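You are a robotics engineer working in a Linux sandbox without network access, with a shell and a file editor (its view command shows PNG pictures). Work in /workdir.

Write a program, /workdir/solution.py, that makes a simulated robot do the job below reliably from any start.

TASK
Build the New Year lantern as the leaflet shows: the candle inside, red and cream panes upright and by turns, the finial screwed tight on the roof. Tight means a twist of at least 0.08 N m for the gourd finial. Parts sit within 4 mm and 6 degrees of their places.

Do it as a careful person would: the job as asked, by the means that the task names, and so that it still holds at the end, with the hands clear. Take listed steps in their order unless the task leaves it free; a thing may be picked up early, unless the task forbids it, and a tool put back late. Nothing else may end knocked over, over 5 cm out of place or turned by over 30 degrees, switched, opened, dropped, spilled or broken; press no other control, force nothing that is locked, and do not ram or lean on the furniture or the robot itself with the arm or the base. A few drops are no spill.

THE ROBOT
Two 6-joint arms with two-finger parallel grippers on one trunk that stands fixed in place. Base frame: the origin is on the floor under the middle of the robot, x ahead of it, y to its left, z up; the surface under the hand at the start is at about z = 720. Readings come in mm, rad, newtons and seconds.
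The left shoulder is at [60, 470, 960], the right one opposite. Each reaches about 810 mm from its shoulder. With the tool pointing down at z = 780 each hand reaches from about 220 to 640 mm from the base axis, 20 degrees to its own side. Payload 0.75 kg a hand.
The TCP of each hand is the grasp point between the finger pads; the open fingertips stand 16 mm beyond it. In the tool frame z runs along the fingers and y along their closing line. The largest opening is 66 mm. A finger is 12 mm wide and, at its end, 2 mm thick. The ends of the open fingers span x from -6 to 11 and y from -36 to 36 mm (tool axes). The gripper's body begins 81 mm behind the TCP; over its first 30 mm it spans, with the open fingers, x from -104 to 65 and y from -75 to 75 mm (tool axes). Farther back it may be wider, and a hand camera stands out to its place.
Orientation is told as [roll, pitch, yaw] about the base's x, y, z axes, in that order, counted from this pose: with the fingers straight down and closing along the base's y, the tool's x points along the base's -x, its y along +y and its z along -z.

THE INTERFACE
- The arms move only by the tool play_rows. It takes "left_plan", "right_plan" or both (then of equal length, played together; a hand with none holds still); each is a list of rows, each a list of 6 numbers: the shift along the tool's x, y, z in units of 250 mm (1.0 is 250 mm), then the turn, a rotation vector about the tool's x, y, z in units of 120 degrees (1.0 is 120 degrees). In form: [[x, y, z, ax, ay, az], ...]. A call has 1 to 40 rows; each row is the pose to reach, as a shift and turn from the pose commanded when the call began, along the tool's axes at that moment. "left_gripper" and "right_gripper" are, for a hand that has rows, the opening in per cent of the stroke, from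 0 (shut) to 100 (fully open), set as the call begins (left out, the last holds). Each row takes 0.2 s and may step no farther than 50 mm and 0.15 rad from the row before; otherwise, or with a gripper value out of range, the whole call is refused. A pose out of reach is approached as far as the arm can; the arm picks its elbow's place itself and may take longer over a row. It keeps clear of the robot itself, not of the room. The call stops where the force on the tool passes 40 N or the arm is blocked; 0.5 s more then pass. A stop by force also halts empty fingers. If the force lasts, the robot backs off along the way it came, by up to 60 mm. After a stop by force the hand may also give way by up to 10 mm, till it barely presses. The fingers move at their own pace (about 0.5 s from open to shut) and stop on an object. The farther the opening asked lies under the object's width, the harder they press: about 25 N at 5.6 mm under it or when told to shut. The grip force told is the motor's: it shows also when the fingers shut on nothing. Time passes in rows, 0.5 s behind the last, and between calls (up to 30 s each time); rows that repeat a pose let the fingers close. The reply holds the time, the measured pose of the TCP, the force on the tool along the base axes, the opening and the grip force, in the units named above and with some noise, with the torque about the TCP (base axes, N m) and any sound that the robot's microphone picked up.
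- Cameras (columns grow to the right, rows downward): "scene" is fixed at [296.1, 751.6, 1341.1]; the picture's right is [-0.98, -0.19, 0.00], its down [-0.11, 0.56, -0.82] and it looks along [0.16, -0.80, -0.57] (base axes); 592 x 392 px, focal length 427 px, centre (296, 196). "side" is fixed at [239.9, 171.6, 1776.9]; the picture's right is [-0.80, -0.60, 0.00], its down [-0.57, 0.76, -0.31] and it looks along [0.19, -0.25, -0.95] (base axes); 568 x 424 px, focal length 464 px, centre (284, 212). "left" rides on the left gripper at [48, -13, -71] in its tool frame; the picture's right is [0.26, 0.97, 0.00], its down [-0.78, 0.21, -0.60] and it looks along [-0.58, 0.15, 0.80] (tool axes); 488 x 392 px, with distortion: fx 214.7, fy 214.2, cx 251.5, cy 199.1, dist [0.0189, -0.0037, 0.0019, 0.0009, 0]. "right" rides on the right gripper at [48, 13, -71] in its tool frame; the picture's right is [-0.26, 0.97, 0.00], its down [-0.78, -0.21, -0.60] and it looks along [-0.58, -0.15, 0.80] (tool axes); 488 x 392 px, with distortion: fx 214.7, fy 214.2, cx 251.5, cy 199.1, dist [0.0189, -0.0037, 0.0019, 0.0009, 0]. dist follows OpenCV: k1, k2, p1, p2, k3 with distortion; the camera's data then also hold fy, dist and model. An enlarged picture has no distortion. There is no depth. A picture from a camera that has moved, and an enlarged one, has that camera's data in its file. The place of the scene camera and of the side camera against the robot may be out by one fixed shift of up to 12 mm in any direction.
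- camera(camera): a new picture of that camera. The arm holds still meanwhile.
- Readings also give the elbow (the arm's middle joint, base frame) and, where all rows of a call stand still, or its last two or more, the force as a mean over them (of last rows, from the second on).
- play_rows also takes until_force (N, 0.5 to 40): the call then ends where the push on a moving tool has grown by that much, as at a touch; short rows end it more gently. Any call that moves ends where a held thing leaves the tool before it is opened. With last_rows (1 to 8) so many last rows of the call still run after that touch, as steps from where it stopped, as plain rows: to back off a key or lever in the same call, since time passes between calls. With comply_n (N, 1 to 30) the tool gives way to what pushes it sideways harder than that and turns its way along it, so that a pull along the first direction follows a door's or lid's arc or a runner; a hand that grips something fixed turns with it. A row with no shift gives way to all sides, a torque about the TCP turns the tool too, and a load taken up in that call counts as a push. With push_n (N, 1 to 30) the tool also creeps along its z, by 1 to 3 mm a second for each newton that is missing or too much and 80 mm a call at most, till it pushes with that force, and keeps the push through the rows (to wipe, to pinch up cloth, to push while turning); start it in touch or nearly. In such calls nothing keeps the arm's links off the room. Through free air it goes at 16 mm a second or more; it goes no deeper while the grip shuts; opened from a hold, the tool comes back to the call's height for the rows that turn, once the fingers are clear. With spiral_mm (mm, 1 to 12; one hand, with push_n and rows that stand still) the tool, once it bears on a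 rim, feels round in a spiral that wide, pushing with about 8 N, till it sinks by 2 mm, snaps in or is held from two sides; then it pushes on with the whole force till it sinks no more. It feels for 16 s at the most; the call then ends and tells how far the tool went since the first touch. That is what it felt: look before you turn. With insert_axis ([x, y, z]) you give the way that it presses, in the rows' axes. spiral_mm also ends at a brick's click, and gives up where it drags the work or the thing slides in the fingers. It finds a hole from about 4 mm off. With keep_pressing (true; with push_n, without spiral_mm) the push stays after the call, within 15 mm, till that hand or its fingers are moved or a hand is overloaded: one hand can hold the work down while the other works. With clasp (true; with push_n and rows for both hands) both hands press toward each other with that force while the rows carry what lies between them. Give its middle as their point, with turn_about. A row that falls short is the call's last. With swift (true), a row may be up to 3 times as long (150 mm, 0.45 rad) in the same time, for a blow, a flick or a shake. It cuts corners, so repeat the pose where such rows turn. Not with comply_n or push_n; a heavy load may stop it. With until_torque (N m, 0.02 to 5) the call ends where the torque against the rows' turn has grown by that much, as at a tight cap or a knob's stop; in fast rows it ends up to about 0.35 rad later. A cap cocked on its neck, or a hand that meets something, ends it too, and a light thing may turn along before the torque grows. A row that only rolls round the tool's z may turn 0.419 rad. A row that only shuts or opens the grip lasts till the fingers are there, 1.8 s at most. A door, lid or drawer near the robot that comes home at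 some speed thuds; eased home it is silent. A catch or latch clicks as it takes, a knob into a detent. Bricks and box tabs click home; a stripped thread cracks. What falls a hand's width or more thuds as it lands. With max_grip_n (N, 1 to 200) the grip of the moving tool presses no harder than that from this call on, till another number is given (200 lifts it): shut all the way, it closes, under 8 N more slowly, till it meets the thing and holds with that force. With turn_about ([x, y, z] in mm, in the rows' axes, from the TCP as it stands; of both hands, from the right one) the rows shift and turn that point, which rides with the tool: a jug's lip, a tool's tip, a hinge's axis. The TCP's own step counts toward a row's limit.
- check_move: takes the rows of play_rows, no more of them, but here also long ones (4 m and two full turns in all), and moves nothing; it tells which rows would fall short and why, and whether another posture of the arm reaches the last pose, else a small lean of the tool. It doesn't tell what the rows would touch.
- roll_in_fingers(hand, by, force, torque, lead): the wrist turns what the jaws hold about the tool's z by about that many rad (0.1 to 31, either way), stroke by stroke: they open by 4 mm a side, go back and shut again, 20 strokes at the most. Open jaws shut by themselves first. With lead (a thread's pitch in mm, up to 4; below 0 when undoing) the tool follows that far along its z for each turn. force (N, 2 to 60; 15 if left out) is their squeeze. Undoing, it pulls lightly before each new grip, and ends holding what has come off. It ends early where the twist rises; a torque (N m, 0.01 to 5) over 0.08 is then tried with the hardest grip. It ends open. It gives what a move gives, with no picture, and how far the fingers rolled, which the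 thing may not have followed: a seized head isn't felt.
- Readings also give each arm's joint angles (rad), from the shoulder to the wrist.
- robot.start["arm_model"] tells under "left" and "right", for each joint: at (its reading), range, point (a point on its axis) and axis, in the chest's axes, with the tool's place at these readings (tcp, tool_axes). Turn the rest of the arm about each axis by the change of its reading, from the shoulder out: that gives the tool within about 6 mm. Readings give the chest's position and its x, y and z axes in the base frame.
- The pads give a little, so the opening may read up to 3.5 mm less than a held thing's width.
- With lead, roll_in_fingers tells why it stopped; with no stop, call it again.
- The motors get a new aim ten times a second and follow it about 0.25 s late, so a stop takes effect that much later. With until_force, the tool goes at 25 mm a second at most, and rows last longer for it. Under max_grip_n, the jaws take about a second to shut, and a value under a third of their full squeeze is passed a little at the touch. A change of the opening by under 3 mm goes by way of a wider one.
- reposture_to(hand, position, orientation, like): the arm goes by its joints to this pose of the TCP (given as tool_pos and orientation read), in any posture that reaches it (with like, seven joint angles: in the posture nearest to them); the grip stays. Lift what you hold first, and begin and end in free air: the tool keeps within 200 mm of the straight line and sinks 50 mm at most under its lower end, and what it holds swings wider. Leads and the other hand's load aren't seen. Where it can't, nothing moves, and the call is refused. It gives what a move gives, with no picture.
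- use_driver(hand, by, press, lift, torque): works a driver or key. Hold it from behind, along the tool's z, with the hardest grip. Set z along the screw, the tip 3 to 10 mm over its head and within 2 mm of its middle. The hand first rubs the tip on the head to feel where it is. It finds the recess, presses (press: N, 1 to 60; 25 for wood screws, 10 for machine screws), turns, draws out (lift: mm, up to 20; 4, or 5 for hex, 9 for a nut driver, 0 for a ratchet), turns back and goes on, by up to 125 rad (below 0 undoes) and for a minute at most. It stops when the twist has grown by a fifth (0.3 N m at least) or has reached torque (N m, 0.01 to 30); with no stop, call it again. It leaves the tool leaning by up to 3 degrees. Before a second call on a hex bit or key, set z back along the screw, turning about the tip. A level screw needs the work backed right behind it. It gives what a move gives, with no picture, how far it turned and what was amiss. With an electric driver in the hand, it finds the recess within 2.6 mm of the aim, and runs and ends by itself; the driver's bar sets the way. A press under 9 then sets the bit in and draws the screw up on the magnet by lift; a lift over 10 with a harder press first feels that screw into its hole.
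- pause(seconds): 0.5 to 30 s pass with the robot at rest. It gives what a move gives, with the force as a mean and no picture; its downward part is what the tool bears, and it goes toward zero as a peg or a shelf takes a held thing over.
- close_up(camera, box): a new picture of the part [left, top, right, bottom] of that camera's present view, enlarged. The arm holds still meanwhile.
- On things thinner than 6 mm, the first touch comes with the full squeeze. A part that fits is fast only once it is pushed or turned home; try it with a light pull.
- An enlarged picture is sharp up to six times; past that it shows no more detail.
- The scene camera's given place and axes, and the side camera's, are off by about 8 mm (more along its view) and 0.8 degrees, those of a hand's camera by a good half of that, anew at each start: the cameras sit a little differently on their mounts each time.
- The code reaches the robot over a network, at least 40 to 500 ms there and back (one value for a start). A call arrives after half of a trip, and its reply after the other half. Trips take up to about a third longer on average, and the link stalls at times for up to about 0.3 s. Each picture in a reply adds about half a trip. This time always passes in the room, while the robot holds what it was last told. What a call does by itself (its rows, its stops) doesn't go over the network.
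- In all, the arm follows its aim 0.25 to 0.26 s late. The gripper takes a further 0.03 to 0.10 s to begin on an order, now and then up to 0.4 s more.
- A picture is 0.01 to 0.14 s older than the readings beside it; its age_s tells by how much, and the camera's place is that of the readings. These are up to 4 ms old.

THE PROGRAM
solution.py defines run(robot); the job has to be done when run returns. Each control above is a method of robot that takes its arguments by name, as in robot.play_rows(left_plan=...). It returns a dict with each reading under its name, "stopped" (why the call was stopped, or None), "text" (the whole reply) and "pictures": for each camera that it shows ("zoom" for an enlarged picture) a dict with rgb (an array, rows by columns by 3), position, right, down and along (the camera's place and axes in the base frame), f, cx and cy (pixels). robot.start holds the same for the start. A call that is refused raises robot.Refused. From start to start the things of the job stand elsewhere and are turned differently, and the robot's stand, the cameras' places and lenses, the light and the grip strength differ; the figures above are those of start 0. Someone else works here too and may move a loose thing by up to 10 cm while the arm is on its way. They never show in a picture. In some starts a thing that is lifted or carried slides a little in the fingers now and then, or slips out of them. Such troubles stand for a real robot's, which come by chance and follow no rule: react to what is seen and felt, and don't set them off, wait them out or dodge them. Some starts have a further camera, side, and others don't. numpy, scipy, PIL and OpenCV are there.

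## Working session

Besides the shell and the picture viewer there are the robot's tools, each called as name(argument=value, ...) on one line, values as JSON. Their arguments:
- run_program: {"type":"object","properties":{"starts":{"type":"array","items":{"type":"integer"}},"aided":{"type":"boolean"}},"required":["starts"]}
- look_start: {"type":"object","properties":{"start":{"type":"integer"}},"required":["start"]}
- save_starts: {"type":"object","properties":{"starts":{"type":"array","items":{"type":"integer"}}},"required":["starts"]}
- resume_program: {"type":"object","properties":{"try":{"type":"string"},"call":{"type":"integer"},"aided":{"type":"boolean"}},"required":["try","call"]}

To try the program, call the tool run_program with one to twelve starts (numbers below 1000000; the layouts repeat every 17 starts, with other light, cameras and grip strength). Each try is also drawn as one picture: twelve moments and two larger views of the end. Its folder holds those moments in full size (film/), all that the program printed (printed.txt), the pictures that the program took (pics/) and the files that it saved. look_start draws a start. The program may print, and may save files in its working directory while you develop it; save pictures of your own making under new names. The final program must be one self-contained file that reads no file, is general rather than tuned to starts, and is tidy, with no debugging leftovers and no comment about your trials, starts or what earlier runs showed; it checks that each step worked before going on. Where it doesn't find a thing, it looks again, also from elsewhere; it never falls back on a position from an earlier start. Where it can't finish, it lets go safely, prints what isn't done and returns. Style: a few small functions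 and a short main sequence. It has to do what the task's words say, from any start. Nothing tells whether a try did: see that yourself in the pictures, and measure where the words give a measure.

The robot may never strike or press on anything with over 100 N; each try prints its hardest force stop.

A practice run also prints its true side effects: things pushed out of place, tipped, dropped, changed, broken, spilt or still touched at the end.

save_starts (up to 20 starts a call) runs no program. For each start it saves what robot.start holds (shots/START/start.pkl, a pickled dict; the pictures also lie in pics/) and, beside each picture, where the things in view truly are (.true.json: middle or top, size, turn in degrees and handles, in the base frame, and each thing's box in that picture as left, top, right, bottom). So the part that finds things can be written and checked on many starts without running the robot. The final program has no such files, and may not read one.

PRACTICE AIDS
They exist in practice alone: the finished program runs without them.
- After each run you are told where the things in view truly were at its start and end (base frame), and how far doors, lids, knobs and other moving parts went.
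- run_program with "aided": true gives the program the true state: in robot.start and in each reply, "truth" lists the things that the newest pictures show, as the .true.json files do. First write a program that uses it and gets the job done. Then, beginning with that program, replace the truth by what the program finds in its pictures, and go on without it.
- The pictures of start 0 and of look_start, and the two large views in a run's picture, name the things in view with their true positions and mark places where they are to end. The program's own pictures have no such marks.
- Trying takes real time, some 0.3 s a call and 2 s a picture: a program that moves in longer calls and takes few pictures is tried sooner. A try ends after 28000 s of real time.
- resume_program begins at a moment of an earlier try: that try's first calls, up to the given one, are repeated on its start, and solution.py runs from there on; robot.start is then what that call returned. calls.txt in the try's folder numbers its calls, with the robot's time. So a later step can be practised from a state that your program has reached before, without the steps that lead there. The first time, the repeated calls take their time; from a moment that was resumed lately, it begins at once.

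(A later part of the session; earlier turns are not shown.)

```bash
cd /workdir && cat src/f_look.py
```

```text
# ---------------------------------------------------------------- the things of the job

def grasp(point, tilt, yaw=0.0):
    """The tool's pose in a thing's axes, with the pads at this point; angles in degrees."""
    return pose(point) @ turned(yaw * DEG) @ turned(np.pi - tilt * DEG, Y) @ pose(-PAD)


# turns: how many turns about its axis look alike; skin: points that show its tint; floor: how high over
# the table it waits; askew: by how many degrees it may lean there; rack: what hides its foot there.
Kind = namedtuple('Kind', 'name shape turns tint skin floor askew rack width opening grasps')
ROUND = 24
RACK = solid_shape(block([-10, 10], [-28, 28], [-5, 15.5]))
BASE = Kind('base', base_shape(), 6, 'red', circle(38, 19, 12), 0, 0.2, None, 13.8, 28,
            [grasp((5, y, 30), tilt) for y in (-SLOT, SLOT) for tilt in (25, 35)])
CANDLE = Kind('candle', candle_shape(), ROUND, 'pale', lathe([(10, 25), (10, 45)], 4), 5, 0.4, None, 38, 58,
              [grasp((0, 0, 40), tilt) for tilt in (20, 30)])
POST = Kind('post', post_shape(), ROUND, 'red', block([0], [0], range(40, 130, 15)), 6, 0.6, RACK, 11, 25,
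            [grasp((0, 0, 113), tilt) for tilt in (25, 30)])
RED = Kind('red pane', pane_shape(True), 2, 'red', block([0], [-17, 17], [75, 90, 105]), 5, 2.5, RACK, 5, 22,
           [grasp((0, 0, 106), tilt, 90) for tilt in (0, 12, -12, 25, -25)])
CREAM = RED._replace(name='cream pane', shape=pane_shape(False), tint='pale')
CROWN = Kind('crown', crown_shape(), 6, 'red', circle(63, 9, 12), 13, 4, None, 11.8, 28,
             [grasp((4, y, 10), tilt) for y in (-SLOT, SLOT) for tilt in (22, 30)])
ROOF = Kind('roof', roof_shape(), 6, 'red', circle(40, 28, 12), 5, 1, None, 23.4, 40,
            [grasp((0, 0, 63), tilt, yaw) for tilt in (5, 15, 22) for yaw in (0, 20, 40)])
FINIAL = Kind('finial', finial_shape(), ROUND, 'gold', lathe([(5, 6), (5, 16)], 4), 3, 0.5, None, 24.6, 42,
              [grasp((0, 0, 11), tilt) for tilt in (30, 38, 44, 49)])
# depth: how deep a kind's seat is; slack: from how far off it finds it; rise: from how high it comes down.
Way = namedtuple('Way', 'depth slack rise')
WAY_IN = {'candle': Way(7, 1.6, 22), 'post': Way(17, 1.8, 32), 'red pane': Way(18, 1.6, 156), 'cream pane': Way(18, 1.6, 156),
          'crown': Way(17, 2.5, 32), 'roof': Way(9, 2.0, 24), 'finial': Way(4, 1.2, 19)}
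FROM_ABOVE = [grasp((-PAD[0], 0, 10), 0)]   # the finial on the axis about which the wrist rolls


class Thing(Frame):
    def __init__(self, known, kind):
        super().__init__(known, None, pose(), doubt(0, 0))
        self.kind, self.shape, self.found, self.rack = kind, kind.shape, False, None

    def expect(self, T, shift, turn):
        """Sets it standing about there."""
        askew = self.kind.askew
        self.put(None, T, doubt([shift, shift, 1.0 if self.kind is BASE else 3.0], [askew, askew, turn]))

    def alike(self):
        return [turned(k * 2 * np.pi / self.kind.turns) for k in range(self.kind.turns)]


def model_noise(shape, T):
    """How far a fit may be off for the model's own errors: most along the line of sight."""
    middle, size = shape.ball
    sight = inv(T)[:3, 3] - middle
    A = adjoint(pose(middle)) * doubt(0.12, 8 / size)
    depth = np.r_[sight * 0.22 / size, 0, 0, 0]
    return A @ A.T + np.outer(depth, depth)


class Scene:
    """The arms and the things, and what the hand cameras tell of them."""
    GOOD = 0.45

    def __init__(self, robot):
        self.robot, self.known = robot, Filter()
        self.left, self.right = self.arms = [Arm(robot, self.known, side) for side in ('left', 'right')]
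        kinds = [BASE, CANDLE] + 6 * [POST] + 3 * [RED] + 3 * [CREAM] + [CROWN, ROOF, FINIAL]
        self.things = [Thing(self.known, kind) for kind in kinds]

    def all(self, *kinds):
        return [thing for thing in self.things if thing.kind.name in [kind.name for kind in kinds]]

    def other(self, arm):
        return self.right if arm is self.left else self.left

    def blockers(self, arm, thing=None):
        """What may hide a thing from this arm's camera, in the camera's axes."""
        eye, other = inv(arm.camera.pose), self.other(arm)
        bodies = [(arm.shape(case=False), arm.pose, 0.8), (other.shape(), other.pose, 2.0)]
        bodies += [(t.shape, t.pose, 0.3) for t in self.things if t.found and t is not thing]
        bodies += [(thing.rack, thing.pose, 0.0)] if thing and thing.rack else []
        return [(shape, eye @ T, grow) for shape, T, grow in bodies]

    def zoom(self, arm, *things):
        """An enlarged picture of where the things are expected; None if that is out of view."""
        corners, full = [], np.array([488, 392])
        for thing in things:
            T, _, spread = self.known.relate(arm.camera, thing)
            points = apply(T, thing.shape.cloud)
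            uv = [251, 199] + 216 * points[:, :2] / np.maximum(points[:, 2:], 1)
            uv = uv[((uv > 0) & (uv < full)).all(1)]
            stray = np.sqrt(np.trace(spread[:3, :3]) + np.trace(spread[3:, 3:]) * thing.shape.ball[1] ** 2)
            margin = 6 + 216 * stray / np.linalg.norm(points, axis=1).mean()
            corners += [uv.min(0) - margin, uv.max(0) + margin] if len(uv) > 10 else []
        if not corners:
            return None
        low, high = np.clip([np.min(corners, 0), np.max(corners, 0)], 0, full)
        size = full * max(((high - low) / full).max(), 0.2)
        corner = np.clip((low + high - size) / 2, 0, full - size)
        return arm.picture(np.r_[corner, corner + size])

    def measure(self, arm, view, thing, least=GOOD):
        """Fits the thing in a picture and, if that fits well, learns from it. Gives the score."""
        T, _, spread = self.known.relate(arm.camera, thing)
        noise = model_noise(thing.shape, T)
        found, score, info = track(view, thing.shape, T, spread + noise, self.blockers(arm, thing))
        if score >= least:
            self.known.correct(arm.camera, thing, found, info, noise)
        return score

    def look(self, arm, thing, *beside, wide=False):
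        """Lists which are seen, of a thing and those beside it; wide makes room for them in the picture."""
        view = self.zoom(arm, thing, *beside[:wide * len(beside)])
        return [t for t in (*beside, thing) if view and self.measure(arm, view, t) >= self.GOOD]

    def look_at_fingers(self, arm):
        """Finds how the camera sits on the hand."""
        view, noise = arm.picture(), np.diag(doubt(0.2, 0.3) ** 2)
        T, _, spread = self.known.relate(arm.camera, arm.hand)
        found, score, info = track(view, arm.shape(case=False), T, spread + noise, ())
        if score >= self.GOOD:
            self.known.correct(arm.camera, arm.hand, found, info, noise)
        return score >= self.GOOD

    def guesses(self, arm, view, kind):
        """Poses on the table where the picture has a kind's tint and outline, the likeliest first."""
        eye, blockers, best = inv(arm.camera.pose), self.blockers(arm), []
        grid = np.mgrid[190:850:2.5, -560:560:2.5, :1].reshape(3, -1).T + (TABLE + kind.floor) * Z
        grid = grid[view.shows(apply(eye, grid + kind.shape.ball[0])) & (apply(eye, grid)[:, 2] < 600)]
        grid = grid[view.tint(kind.tint, apply(eye, grid[:, None] + kind.skin)).mean(1) > 0.5]
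        yaws = {ROUND: [0], 6: range(0, 60, 5), 2: [0]}[kind.turns]
        patch = (grid[:, :2] // 35) @ [1000, 1]
        for spots in (grid[patch == p] for p in np.unique(patch)):
            scored = []
            for T in (pose(spots.mean(0)) @ turned(yaw * DEG) for yaw in yaws):
                hiding = blockers + ([(kind.rack, eye @ T, 0.0)] if kind.rack else [])
                line = Outline(view, kind.shape, eye @ T, hiding, 1 + len(kind.shape.rows) // 300)
                if line.amount > kind.shape.ball[1] * 2:
                    steps = np.c_[apply(inv(T), spots), 0 * spots]
                    scores = sweep(view, line, eye @ T, steps, 2 if kind.shape.ball[1] > 85 else 1)
                    scored.append((scores.max(), T @ nudge(steps[scores.argmax()])))
            best += sorted(scored, key=lambda guess: -guess[0])[:1]
        return sorted(best, key=lambda guess: -guess[0])

    def confirm(self, arm, thing, T):
        """Looks closely whether the thing stands about there, and takes it in if so."""
        thing.rack = thing.kind.rack
        thing.put(arm.camera, inv(arm.camera.pose) @ T, doubt([4, 4, 2], [thing.kind.askew + 0.4] * 2 + [3]))
        view = self.zoom(arm, thing)
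        if view is None:
            return False
        start, _, spread = self.known.relate(arm.camera, thing)
        start, score, _ = track(view, thing.shape, start, spread, self.blockers(arm, thing))
        if score < self.GOOD or view.tint(thing.kind.tint, apply(start, thing.kind.skin)).mean() < 0.5:
            return False
        thing.expect(T, 40, 20 * (thing.kind.turns < ROUND))
        T, _, spread = self.known.relate(arm.camera, thing)
        noise = model_noise(thing.shape, start)
        found, score, info = fit(view, thing.shape, start, T, spread + noise, self.blockers(arm, thing))
        thing.found = score >= self.GOOD + 0.05
        if thing.found:
            self.known.correct(arm.camera, thing, found, info, noise)
        return thing.found

    def taken(self, arm, kind, T):
        """Whether things already found stand there, or in front of it."""
        skin, eye = apply(T, kind.skin), arm.camera.pose[:3, 3]
        hidden = np.zeros(len(skin), bool)
        for t in (t for t in self.things if t.found):
            hidden |= t.shape.hides(apply(inv(t.pose), skin), apply(inv(t.pose), eye), 2.0)
        return hidden.mean() > 0.45

    def search(self, arm, kinds):
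        """Looks for the missing things of these kinds from where the hand is, near ones first."""
        view, eye, misses = arm.picture(), arm.camera.pose[:3, 3], 0
        guesses = [(score - length(T[:3, 3] - eye) / 400, kind, T) for kind in kinds if self.missing(kind)
                   for score, T in self.guesses(arm, view, kind) if score > 0.35]
        for _, kind, T in sorted(guesses, key=lambda guess: -guess[0]):
            if misses < 4 and self.missing(kind) and not self.taken(arm, kind, T):
                misses += not self.confirm(arm, self.missing(kind)[0], T)

    def missing(self, *kinds):
        return [thing for thing in self.all(*kinds) if not thing.found]
```

```bash
cd /workdir && cat src/h_job.py
```

```text
# ---------------------------------------------------------------- taking and setting down

LOOKOUTS = {'base': [(450, 0, 740), (330, 0, 740)],
            'candle': [(590, 300, 730), (540, 200, 730), (620, 400, 730)],
            'post': [(450, 290, 790), (450, 210, 790), (450, 390, 790)],
            'red pane': [(470, -315, 780), (470, -240, 780), (470, -400, 780)],
            'roof': [(600, -340, 750), (620, -220, 750)],
            'finial': [(660, 220, 730), (660, 100, 730), (680, 340, 730)]}
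LOOKOUTS.update({'crown': LOOKOUTS['candle'], 'cream pane': LOOKOUTS['red pane']})


class Hands(Cell):
    """Takes things and sets them in, steering by what the cameras see."""

    def find(self, arm, kinds, points=()):
        """Looks round, from one direction after another, till no thing of these kinds is missing."""
        for tilt, turn in (25, 0), (25, 30), (25, -30), (8, 0):
            for point in [*points, *LOOKOUTS[kinds[0].name]]:
                if not self.missing(*kinds):
                    return
                self.view(arm, np.array(point, float), 340, tilt, turn)
                self.search(arm, kinds)
        if self.missing(*kinds):
            raise Trouble('the %s was not found' % self.missing(*kinds)[0].kind.name)

    def find_again(self, arm, thing):
        """Looks for a thing that is not where it was expected."""
        thing.found = False
        self.find(arm, [thing.kind], [(*thing.pose[:2, 3], TABLE + 30)])

    def persist(self, attempt, arm, thing, *details):
        """Makes an attempt with a thing till it works, finding the thing again whenever it slips out."""
        for _ in range(5):
            try:
                if attempt(arm, thing, *details):
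                    return
            except Slipped:
                self.recover(arm, thing)
        raise Trouble('the %s could not be put in its place' % thing.kind.name)

    def recover(self, arm, thing):
        """Finds a thing that has slipped out of the fingers."""
        arm.held, thing.found = None, False
        thing.hang(None)
        arm.anchor()
        self.find_again(arm, thing)

    def settle(self, arm, host, target, near, tries=4, free=True):
        """Brings the hand, or what it holds, near a pose in the host's axes, going by the readings."""
        moving = arm.held or arm.hand
        for attempt in range(tries):
            if within(host.pose @ target, moving.pose, near * (1 + attempt / 8)):
                break
            if arm.glide(host.pose @ target @ inv(moving.pose) @ arm.pose, free=free):
                arm.anchor()
                break

    def steer(self, arm, host, target, watch, near):
        """Settles and looks by turns, till a look confirms the pose."""
        for attempt in range(5):
            self.settle(arm, host, target, near * (1 + attempt / 8 if attempt else 3))
            if not watch():
                return False
            if within(host.pose @ target, (arm.held or arm.hand).pose, near * (1.2 + attempt / 6)):
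                return True
        return False

    def plan_grasp(self, arm, thing, goals, rise, grasps):
        """The easiest grasp, in the thing's axes, that also lets it be set down at one of the goals."""
        best, opening = (np.inf, None), thing.kind.opening
        for G in grasps:
            ways = [S @ G for S in thing.alike()]
            cost, i = self.choose(arm, [thing.pose @ way for way in ways], 50, opening, thing)
            if cost < best[0]:
                cost += self.choose(arm, [goal @ way for goal in goals for way in ways], rise, opening, thing)[0]
                best = min(best, (cost, ways[i]), key=lambda plan: plan[0])
        if best[0] == np.inf:
            raise Trouble('the %s is out of reach' % thing.kind.name)
        return best

    def take(self, arm, thing, goals, rise, lift=45.0, grasps=None):
        kind = thing.kind
        for _ in range(5):
            G = self.plan_grasp(arm, thing, goals, rise, grasps or kind.grasps)[1]
            self.travel(arm, thing.pose @ raised(G, clear_of(thing, G)), kind.opening)
            thing.blur(doubt([1, 1, 0.2], [kind.askew / 2] * 2 + [1.0 * (kind.turns < ROUND)]))
            if not self.look(arm, thing):
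                self.find_again(arm, thing)
                continue
            if self.steer(arm, thing, G, lambda: self.look(arm, thing), doubt([1.5, 1.0, 1.5], 1.5)):
                arm.grip(0)
                if abs(arm.width + 1 - kind.width) < 3 and self.lift(arm, thing, G, lift):
                    return
            self.let_go(arm, thing)
        raise Trouble('the %s could not be taken' % kind.name)

    def lift(self, arm, thing, G, height):
        """Lifts the thing between the shut fingers and sees how it lies in them."""
        thing.put(arm.hand, inv(G), doubt(0.15, 0.2))
        arm.held, thing.rack = thing, None
        self.loosen(arm, 1.5)
        arm.glide(raised(arm.pose, height))
        return self.see_held(arm)

    def see_held(self, arm):
        """Whether a look finds the held thing, also if it has slid far."""
        if self.look(arm, arm.held):
            return True
        self.loosen(arm, 6)
        return bool(self.look(arm, arm.held))

    def let_go(self, arm, thing):
        if arm.held:
            arm.held = None
            thing.hang(None)
        arm.grip(thing.kind.opening)
        arm.glide(raised(arm.pose, clear_of(thing, inv(thing.pose) @ arm.pose)))

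    def shift(self, arm, thing, goals):
        """Stands a thing on the table, at the easiest of these places."""
        self.take(arm, thing, goals, 40)
        goals = [goal @ S for goal in goals for S in thing.alike()]
        _, i = self.choose(arm, [goal @ inv(thing.T) for goal in goals], 40, thing.kind.opening)
        if i is None:
            raise Trouble('there is no place for the %s' % thing.kind.name)
        self.travel(arm, raised(goals[i], 40) @ inv(thing.T))
        self.see_held(arm)
        arm.glide(raised(goals[i], 6) @ inv(thing.T))
        arm.glide(raised(goals[i], -1.5) @ inv(thing.T), 4, free=False)
        self.let_go(arm, thing)
        thing.expect(goals[i], 3, 0)
        return True

    def watch(self, arm, host):
        """Finds the held thing and its host with both cameras, casting about more widely if need be."""
        for _ in range(3):
            seen = self.look(arm, arm.held, host) + self.look(self.other(arm), arm.held, host, wide=True)
            if arm.held not in seen:
                self.loosen(arm, 5)
            elif host not in seen:
                self.base.blur(doubt([6, 6, 0], [0, 0, 3]))
            else:
                return True
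        raise Trouble('the %s is not where it should be' % (host if arm.held in seen else arm.held).kind.name)

    def bring(self, arm, host, seat):
        """Carries the held thing to just over its seat; gives the seat, turned as suits the arm."""
        thing, (depth, _, rise) = arm.held, WAY_IN[arm.held.kind.name]
        seats = [seat @ S for S in thing.alike()]
        _, i = self.choose(arm, [host.pose @ S @ inv(thing.T) for S in seats], rise, thing.kind.opening)
        if i is None:
            raise Trouble('the place for the %s is out of reach' % thing.kind.name)
        self.travel(arm, host.pose @ raised(seats[i], rise) @ inv(thing.T))
        self.watch(arm, host)
        if rise > depth + 15:
            self.settle(arm, host, raised(seats[i], rise - 3), doubt([2.0, 2.0, 5], 1.5))
            arm.glide(host.pose @ raised(seats[i], depth + 10) @ inv(thing.T))
        return seats[i]

    def set_in(self, arm, host, seat):
        """Lowers the held thing into its seat."""
        depth, slack, _ = WAY_IN[arm.held.kind.name]
        for _ in range(4):
            self.steer(arm, host, raised(seat, depth + 4), lambda: self.watch(arm, host), doubt([slack / 2] * 2 + [2.5], 1.0))
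            if self.lower(arm, host, seat, depth):
                return self.settle(arm, host, raised(seat, 1), doubt([1.2, 1.2, 4], 1.5), 2, free=False)
            arm.glide(host.pose @ raised(seat, depth + 12) @ inv(arm.held.T))
            self.loosen(arm, 2)
            host.blur(doubt([0.5, 0.5, 0], [0, 0, 0.3]))
            self.watch(arm, host)
        raise Trouble('the %s does not go in' % arm.held.kind.name)

    def lower(self, arm, host, seat, depth):
        """Goes down in stages for as long as the held thing follows; tells whether it got home."""
        for height in [depth - 7] * (depth > 10) + [0]:
            if arm.glide(host.pose @ raised(seat, height) @ inv(arm.held.T), 4, free=False):
                arm.anchor()
            if between(host.pose @ seat, arm.held.pose)[2] > height + 3.5:
                return False
        return True

    def leave(self, arm, thing, host, seat):
        """Lets go of a thing in its seat; tells whether it is seen to sit well there."""
        arm.held = None
        thing.put(host, seat, doubt([0.7, 0.7, 1.0], [1.5, 1.5, 0.7]))
        self.let_go(arm, thing)
        self.base.blur(doubt([0.3, 0.3, 0], [0, 0, 0.2]))
        seen = self.look(arm, thing, host) + self.look(self.other(arm), thing, host, wide=True)
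        return thing in seen and sits(thing, seat)


def within(A, B, near):
    return (np.abs(between(A, B)) < near).all()


def sits(thing, seat):
    """Whether a thing's foot and middle are near their places, and it stands upright."""
    points = [0 * Z, thing.shape.ball[0][2] * Z]
    return np.linalg.norm(apply(thing.T, points) - apply(seat, points), axis=1).max() < 3.2 and lean(thing.T) < 4.5 * DEG


def clear_of(thing, G):
    """How far to rise from grasp G till the fingertips are well over the thing."""
    return thing.shape.cloud[:, 2].max() + 25 - apply(G, PAD)[2]


# ---------------------------------------------------------------- the steps

SITE = np.array([275.0, -60, TABLE])   # where both arms reach all round the lantern
STROKE = 2.7                           # how far the wrist may roll either way
HOME = 69.8                            # the finial's height in the roof's axes when it is screwed down
TIGHT = 0.12                           # N m, beyond the wrist's own friction


class Job(Hands):
    def __init__(self, robot):
        super().__init__(robot)
        self.base, self.candle, self.crown, self.roof, self.finial = self.all(BASE, CANDLE, CROWN, ROOF, FINIAL)

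    def get_ready(self):
        """Calibrates each hand on its fingers and on the base, and finds the parts."""
        for arm in self.arms:
            arm.anchor()
            self.look_at_fingers(arm)
        for arm in self.right, self.left:
            self.travel(arm, self.home(arm))
        trays = {self.right: [[RED, CREAM], [ROOF]], self.left: [[POST], [CANDLE, CROWN]]}
        for arm in self.right, self.left:
            self.travel(arm, arm.radial(np.array([300, 160 * arm.sign, 1000.0]), 22 * DEG))
            self.look(arm, self.base) if self.base.found else self.search(arm, [BASE])
            self.find(arm, [BASE])
            for distance, tilt, turn in (330, 45, -25), (300, 20, 30):
                self.view(arm, self.base.pose[:3, 3], distance, tilt, turn)
                self.look(arm, self.base)
            for kinds in trays[arm]:
                self.find(arm, kinds)
            self.travel(arm, self.home(arm))

    def draw_base_near(self):
        for _ in range(3):
            if length(self.base.pose[:2, 3] - SITE[:2]) < 15:
                return
            arm, goals = self.right, [pose(SITE, self.base.pose[:3, :3]) @ turned(a * DEG) for a in range(-30, 31, 10)]
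            self.take(arm, self.base, goals[3:4], 30, lift=3)
            goal = min(goals, key=lambda goal: strain(arm.joints(goal @ inv(self.base.T))))
            arm.glide(raised(goal, 3) @ inv(self.base.T), 16)
            arm.glide(goal @ inv(self.base.T))
            self.let_go(arm, self.base)
            self.base.expect(goal, 4, 3)
            self.view(arm, SITE, 280)
            if not self.look(arm, self.base):
                self.find_again(arm, self.base)
        raise Trouble('the base could not be drawn near')

    def observe(self, arm, height):
        self.view(arm, self.base.pose[:3, 3] + height * Z, 360, 48)

    def fit_in(self, arm, thing, host, seat):
        self.take(arm, thing, [host.pose @ seat], WAY_IN[thing.kind.name].rise)
        place = self.bring(arm, host, seat)
        self.set_in(arm, host, place)
        return self.leave(arm, thing, host, place)

    def fill(self, arm, kind, seats):
        """Fits the parts of a kind into the base: the seats far from the arm first, and the parts near the base."""
        for seat in sorted(seats, key=lambda seat: -length((self.base.pose @ seat)[:2, 3] - arm.shoulder[:2, 3])):
            if not any(t.parent is self.base and length((t.T - seat)[:2, 3]) < 10 for t in self.all(kind)):
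                part = min((t for t in self.all(kind) if t.parent is None), key=lambda t: 2 * t.pose[0, 3] + abs(t.pose[1, 3]))
                self.persist(self.fit_in, arm, part, self.base, seat)

    def put_candle(self):
        self.observe(self.right, 40)
        self.persist(self.fit_in, self.left, self.candle, self.base, pose(20.2 * Z))

    def put_posts(self):
        self.fill(self.left, POST, [turned(k * SIXTH) @ pose((SOCKET, 0, 21)) for k in range(6)])

    def put_panes(self):
        self.observe(self.left, 70)
        slots = [turned((k + 0.5) * SIXTH) @ pose((SLOT, 0, 20)) for k in range(6)]
        self.fill(self.right, RED, slots[::2])
        self.fill(self.right, CREAM, slots[1::2])

    def put_crown(self):
        self.observe(self.right, 130)
        self.persist(self.fit_in, self.left, self.crown, self.base, pose(148 * Z))

    def put_roof(self):
        self.observe(self.left, 150)
        self.persist(self.fit_in, self.right, self.roof, self.crown, pose(9 * Z))

    def fetch_finial(self):
        """Brings the finial to where the right hand can take it from straight above."""
        self.travel(self.right, self.home(self.right))
        self.find(self.left, [FINIAL])
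        spots = [pose((x, y, TABLE)) for x, y in ((440, -60), (455, -85), (425, -110))]
        self.persist(self.shift, self.left, self.finial, spots)

    def start_finial(self, arm, finial):
        """Sets the finial on the stud and gives it its first turn."""
        seat = pose(77 * Z)
        self.take(arm, finial, [self.roof.pose @ seat], 20, grasps=FROM_ABOVE)
        seat = self.bring(arm, self.roof, seat)
        self.steer(arm, self.roof, raised(seat, 7), lambda: self.watch(arm, self.roof), doubt([0.6, 0.6, 2], 0.7))
        arm.glide(self.roof.pose @ raised(seat, -3) @ inv(finial.T), 3, free=False)
        arm.held = None
        finial.put(self.roof, raised(seat, -1), doubt([0.5, 0.5, 1.5], 1.0))
        arm.roll(STROKE - arm.links.read[5], until_torque=0.1)
        return self.finial_height(arm) < seat[2, 3]

    def finial_height(self, arm):
        """Opens the fingers and sees how high the finial sits on the roof."""
        arm.grip(36)
        for amount in 1, 3, 8:
            self.finial.blur(doubt([0.2, 0.2, 1], [0.3, 0.3, 0]))
            self.roof.blur(doubt([0.3, 0.3, 0.1], [0.1, 0.1, 1.5]))
            self.base.blur(amount * doubt([0.7, 0.7, 0], [0, 0, 1.5]))
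            seen = self.look(self.other(arm), self.finial, self.roof, self.crown, wide=True) + self.look(arm, self.finial, self.roof)
            if self.finial in seen and self.roof in seen:
                return self.finial.T[2, 3]
        arm.glide(raised(arm.pose, 50))
        raise Slipped('the finial is not on the roof')

    def wind_back(self, arm):
        """Turns the open hand back for a new stroke and centres it on the finial."""
        arm.roll(-STROKE - arm.links.read[5])
        turn = turned(heading((inv(self.roof.pose) @ arm.pose)[:3, 1]) - np.pi / 2)
        self.settle(arm, self.roof, raised(turn @ FROM_ABOVE[0], self.finial.T[2, 3]), doubt([0.8, 0.8, 2], 0.7))

    def screw_down(self, arm):
        """Turns the finial stroke by stroke till it is home, and on till the twist shows that it is tight."""
        for _ in range(16):
            low = self.finial.T[2, 3] < HOME + 1.4
            self.wind_back(arm)
            idle = arm.twist(5 if low else 1)
            arm.grip(0)
            arm.roll(STROKE - arm.links.read[5], 0.15 if low else 0.4, until_torque=0.06)
            tight = low and any(arm.twist(3) - idle > TIGHT for _ in range(16) if arm.links.read[5] < STROKE - 0.1)
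            if self.finial_height(arm) < HOME + 0.7 and tight:
                return True
        return False

    def put_finial(self):
        self.observe(self.left, 200)
        self.persist(self.start_finial, self.right, self.finial)
        tight = self.screw_down(self.right)
        self.let_go(self.right, self.finial)
        if not tight:
            raise Trouble('the finial does not get tight')

    def withdraw(self):
        for arm in self.arms:
            self.travel(arm, self.home(arm))
```

```bash
cd /workdir && cat src/c_vision.py src/d_world.py
```

```text
# ---------------------------------------------------------------- fitting models to pictures

class View:
    """An undistorted picture with the pose that its camera reports."""

    def __init__(self, picture, camera):
        self.camera, self.f = camera, picture['f']
        self.centre = np.array([picture['cx'], picture['cy']]) - 0.5
        axes = np.c_[picture['right'], picture['down'], picture['along']]
        self.told = pose(picture['position'], Rotation.from_matrix(axes).as_matrix())
        self.image = cv2.GaussianBlur(picture['rgb'].astype(np.float32), (0, 0), 0.8)
        self.size = np.array(self.image.shape[1::-1])
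        self.maps = {}

    def pixel(self, points):
        return self.centre + self.f * points[..., :2] / np.maximum(points[..., 2:], 1)

    def shows(self, points, margin=3):
        uv = self.pixel(points)
        return (points[..., 2] > 15) & (uv > margin).all(-1) & (uv < self.size - 1 - margin).all(-1)

    def sample(self, uv):
        uv = uv.astype(np.float32)
        return cv2.remap(self.image, uv[..., 0], uv[..., 1], cv2.INTER_LINEAR, borderMode=cv2.BORDER_REPLICATE)

    def tint(self, name, points):
        """From 0 to 1, how well the picture has the colour red, gold or pale at these points."""
        if name not in self.maps:
            r, g, b = np.log(self.image + 14).transpose(2, 0, 1)
            red, gold = r - g - 0.5 * (g - b), g - b - 0.5 * (r - g)
            self.maps['red'], self.maps['gold'] = np.clip((red - 0.1) / 0.2, 0, 1), np.clip((gold - 0.45) / 0.25, 0, 1)
            self.maps['pale'] = (1 - self.maps['red']) * (1 - self.maps['gold']) * (g > np.median(g) - 0.5)
        i, j = np.moveaxis(np.clip(np.round(self.pixel(points)), 0, self.size - 1).astype(int), -1, 0)
        return self.maps[name][j, i] * self.shows(points)

    def edge_maps(self, cell):
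        """How clearly an edge faces each of 16 ways (and of 8, sign aside), at 1/cell size."""
        if cell not in self.maps:
            small = np.log(cv2.resize(self.image, None, fx=1 / cell, fy=1 / cell, interpolation=cv2.INTER_AREA) + 14)
            gx, gy = cv2.Sobel(small, -1, 1, 0) / 8, cv2.Sobel(small, -1, 0, 1) / 8
            total, maps = (gx * gx + gy * gy).mean(2) + 0.03 ** 2, []
            for a in np.arange(16) * np.pi / 8:
                g = gx * np.float32(np.cos(a)) + gy * np.float32(np.sin(a))
                maps.append(cv2.GaussianBlur(((g * g).mean(2) / total) ** 2 * (g.mean(2) > 0), (0, 0), 0.8))
            maps = np.array(maps)
            maps[:, [0, -1]] = maps[:, :, [0, -1]] = 0
            self.maps[cell] = np.concatenate([maps, maps[:8] + maps[8:]])
        return self.maps[cell]


class Outline:
    """The edge points of a shape that a view shows, with the shape at pose T in the camera's axes."""

    def __init__(self, view, shape, T, blockers=(), every=1):
        rows, eye = shape.rows[::every], inv(T)[:3, 3]
        sight = unit(eye - rows[:, :3])
        f1, f2 = (sight * rows[:, 6:9]).sum(1), (sight * rows[:, 9:12]).sum(1)
        rim = f1 * f2 < 0
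        ok = (rim | (rows[:, 12] > 0) & (np.minimum(f1, f2) > 0.05)) & view.shows(apply(T, rows[:, :3]))
        ok[ok] = ~shape.hides(rows[ok, :3], eye, -0.2)
        for other, T_other, grow in blockers:
            ok[ok] = ~other.hides(apply(inv(T_other) @ T, rows[ok, :3]), inv(T_other)[:3, 3], grow)
        rows, rim = rows[ok], rim[ok]
        self.local, self.points = rows[:, :3], apply(T, rows[:, :3])
        self.uv = view.pixel(self.points)
        along = view.pixel(self.points + 0.1 * rows[:, 3:6] @ T[:3, :3].T) - self.uv
        outward = view.pixel(self.points + 0.05 * (rows[:, 6:9] + rows[:, 9:12]) @ T[:3, :3].T) - self.uv
        self.normal = unit(np.c_[along[:, 1], -along[:, 0]])
        self.normal[rim & ((outward * self.normal).sum(1) > 0)] *= -1
        self.sign = rows[:, 13] * (rim | (rows[:, 6:9] == rows[:, 9:12]).all(1))
        self.weight = rows[:, 14] * np.linalg.norm(along, axis=1) * self.points[:, 2] / (0.1 * view.f)
        self.amount = float(self.weight.sum() * shape.step * every)

    def moved(self, steps):
        return self.local + steps[:, None, :3] + np.cross(steps[:, None, 3:], self.local)


def edges_near(view, line, reach):
    """For each outline point, the offsets of the picture's edges along its normal, and their clearness."""
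    steps = np.arange(-reach - 2, reach + 2.01, 0.5)
    across = line.uv[:, None] + steps[None, :, None] * line.normal[:, None]
    tangent = line.normal[:, None, ::-1] * [-1, 1]
    colour = sum(view.sample(across + k * tangent) for k in (-1.2, 0, 1.2)) / 3
    slope = (colour[:, 4:] - colour[:, :-4]) / 2
    contrast = (slope / ((colour[:, 4:] + colour[:, :-4]) / 2 + 14))[:, 1:-1]
    size = np.sqrt((slope * slope).mean(2))
    a, b, c = size[:, :-2], size[:, 1:-1], size[:, 2:]
    peak = (b > a) & (b >= c)
    energy = (contrast * contrast).mean(2) * np.where(line.sign[:, None] * contrast.mean(2) < 0, 0.02, 1)
    clear = peak * energy / (energy + 0.035 ** 2) * np.sqrt(b / (size.max(1, keepdims=True) + 1e-6))
    return steps[3:-3] + 0.25 * (a - c) / np.where(peak, a - 2 * b + c, -1), clear


def fit(view, shape, T, prior, spread, blockers=(), reaches=(8, 5, 3, 2, 2)):
    """Draws the outline onto the picture's edges, from pose T, held to prior by the covariance spread.

    Gives the pose, the share of the outline that lies on edges, and the information gained.
    """
    hold = np.linalg.inv(spread)
    for reach in reaches:
        line = Outline(view, shape, T, blockers)
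        if line.amount < 20:
            return T, 0.0, np.zeros((6, 6))
        offset, clear = edges_near(view, line, reach)
        pull = np.c_[line.normal * view.f, -(line.normal * (line.uv - view.centre)).sum(1)]
        pull = pull / line.points[:, 2:] @ T[:3, :3]
        J = np.c_[pull, np.cross(line.local, pull)]
        gone, step = between(prior, T), np.zeros(6)
        for width in reach * np.array([0.7, 0.5, 0.4, 0.33, 0.33]):
            vote = clear * np.exp(-0.5 * ((offset - (J @ step)[:, None]) / width) ** 2)
            total = vote.sum(1)
            trust = line.weight * total / (total + 0.15) / (2 + 2 * width ** 2)
            info = (J.T * trust) @ J
            step = np.linalg.solve(info + hold, (J.T * trust) @ ((vote * offset).sum(1) / (total + 1e-9)) - hold @ gone)
        T = T @ nudge(step)
    hit = (clear * np.exp(-0.5 * ((offset - (J @ step)[:, None]) / 1.2) ** 2)).max(1)
    return T, float(hit @ line.weight / line.weight.sum()), info


def sweep(view, line, T, steps, cell):
    """The share of the outline that lies on edges, at pose T moved by each of these steps."""
    maps = view.edge_maps(cell)
    way = np.round(np.arctan2(line.normal[:, 1], line.normal[:, 0]) * 8 / np.pi).astype(int)
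    way = np.where(line.sign == 0, 16 + way % 8, (way + 8 * (line.sign < 0)) % 16)
    uv = (view.pixel(apply(T, line.moved(steps))) + 0.5) / cell
    uv = np.clip(uv, 0, np.array(maps.shape[:0:-1]) - 1).astype(int)
    return maps[way, uv[..., 1], uv[..., 0]] @ line.weight / line.weight.sum()


SCATTER = np.random.default_rng(0).normal(size=(2000, 6)) * np.linspace(0, 1, 2000)[:, None] ** 0.25 * 1.5


def track(view, shape, T, spread, blockers):
    """Fits a shape that is expected at pose T; the greater the doubt, the wider it first looks round."""
    line = Outline(view, shape, T, blockers, 1 + len(shape.rows) // 400)
    if line.amount < 20:
        return T, 0.0, np.zeros((6, 6))
    steps = SCATTER @ np.linalg.cholesky(spread).T
    stray = ((view.pixel(apply(T, line.moved(steps[::20]))) - line.uv) * line.normal).sum(2).std(0).max()
    best = fit(view, shape, T, T, spread, blockers)
    if best[1] < (0.5 if stray < 2 else 0.72):
        cell = int(np.clip(stray / 5, 2, 8))
        scores = sweep(view, line, T, steps, cell) * (1 - 0.006 * (SCATTER ** 2).sum(1))
        for step in steps[np.argsort(-scores)[:5]]:
            found = fit(view, shape, T @ nudge(step), T, spread, blockers, (3 * cell + 4, 2 * cell + 3, 6, 4, 3, 2, 2))
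            best = found if found[1] > best[1] + 0.01 else best
            if best[1] > 0.75:
                break
    return best


# ---------------------------------------------------------------- what is known, and how well

def doubt(shift, turn):
    """Standard deviations of a pose, from mm and degrees (one number or three of each)."""
    return np.r_[np.ones(3) * shift, np.ones(3) * turn * DEG]


class Filter:
    """A Kalman filter over the small errors of all frames."""
    SIZE = 162

    def __init__(self):
        self.P, self.frames, self.used = np.zeros((self.SIZE, self.SIZE)), [], 0

    def enrol(self, frame, size):
        self.frames.append(frame)
        self.used += size
        return slice(self.used - size, self.used)

    def relate(self, a, b):
        """Frame b's pose in a's axes, how it depends on the errors, and its covariance."""
        (Ta, Ja), (Tb, Jb) = locate(a), locate(b)
        T = inv(Ta) @ Tb
        J = Jb - adjoint(inv(T)) @ Ja
        return T, J, J @ self.P @ J.T

    def correct(self, a, b, found, info, noise):
        """Takes in that b was fitted at this pose in a's axes."""
        T, J, spread = self.relate(a, b)
        spread, gain = spread + noise, self.P @ J.T
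        miss = between(T, found)
        self.absorb(gain @ np.linalg.solve(spread, miss))
        rest = between(self.relate(a, b)[0], found) - noise @ np.linalg.solve(spread, miss)
        self.absorb(gain @ np.linalg.solve(spread, rest))
        self.P -= gain @ np.linalg.solve(np.eye(6) + info @ spread, info) @ gain.T
        self.P = (self.P + self.P.T) / 2

    def absorb(self, step):
        for frame in self.frames:
            frame.absorb(step[frame.slot])


def locate(frame):
    """A frame's pose in the base frame (None is that frame itself), and how it depends on the errors."""
    return frame.locate() if frame else (pose(), np.zeros((6, Filter.SIZE)))


class Frame:
    """A pose T in the axes of a parent frame (of the robot's base, if it has none)."""

    def __init__(self, known, parent, T, sigmas):
        self.known, self.slot = known, known.enrol(self, 6)
        self.put(parent, T, sigmas)

    def put(self, parent, T, sigmas, pivot=None):
        """Forgets all about the frame and sets it anew."""
        self.parent, self.T = parent, T
        self.known.P[self.slot] = self.known.P[:, self.slot] = 0
        self.blur(sigmas, pivot)

    def blur(self, sigmas, pivot=None):
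        """Adds doubt, about the frame itself or a pivot given in the parent's axes."""
        A = adjoint(inv(self.T) @ (self.T if pivot is None else pivot)) * sigmas
        self.known.P[self.slot, self.slot] += A @ A.T

    def hang(self, parent):
        """Changes the parent and keeps what is known."""
        self.T, J, _ = self.known.relate(parent, self)
        self.parent, P = parent, self.known.P
        P[self.slot] = J @ P
        P[:, self.slot] = P @ J.T

    def absorb(self, step):
        self.T = self.T @ nudge(step)

    def locate(self):
        T, J = locate(self.parent)
        J = adjoint(inv(self.T)) @ J
        J[:, self.slot] += np.eye(6)
        return T @ self.T, J

    @property
    def pose(self):
        return self.parent.pose @ self.T if self.parent else self.T
```

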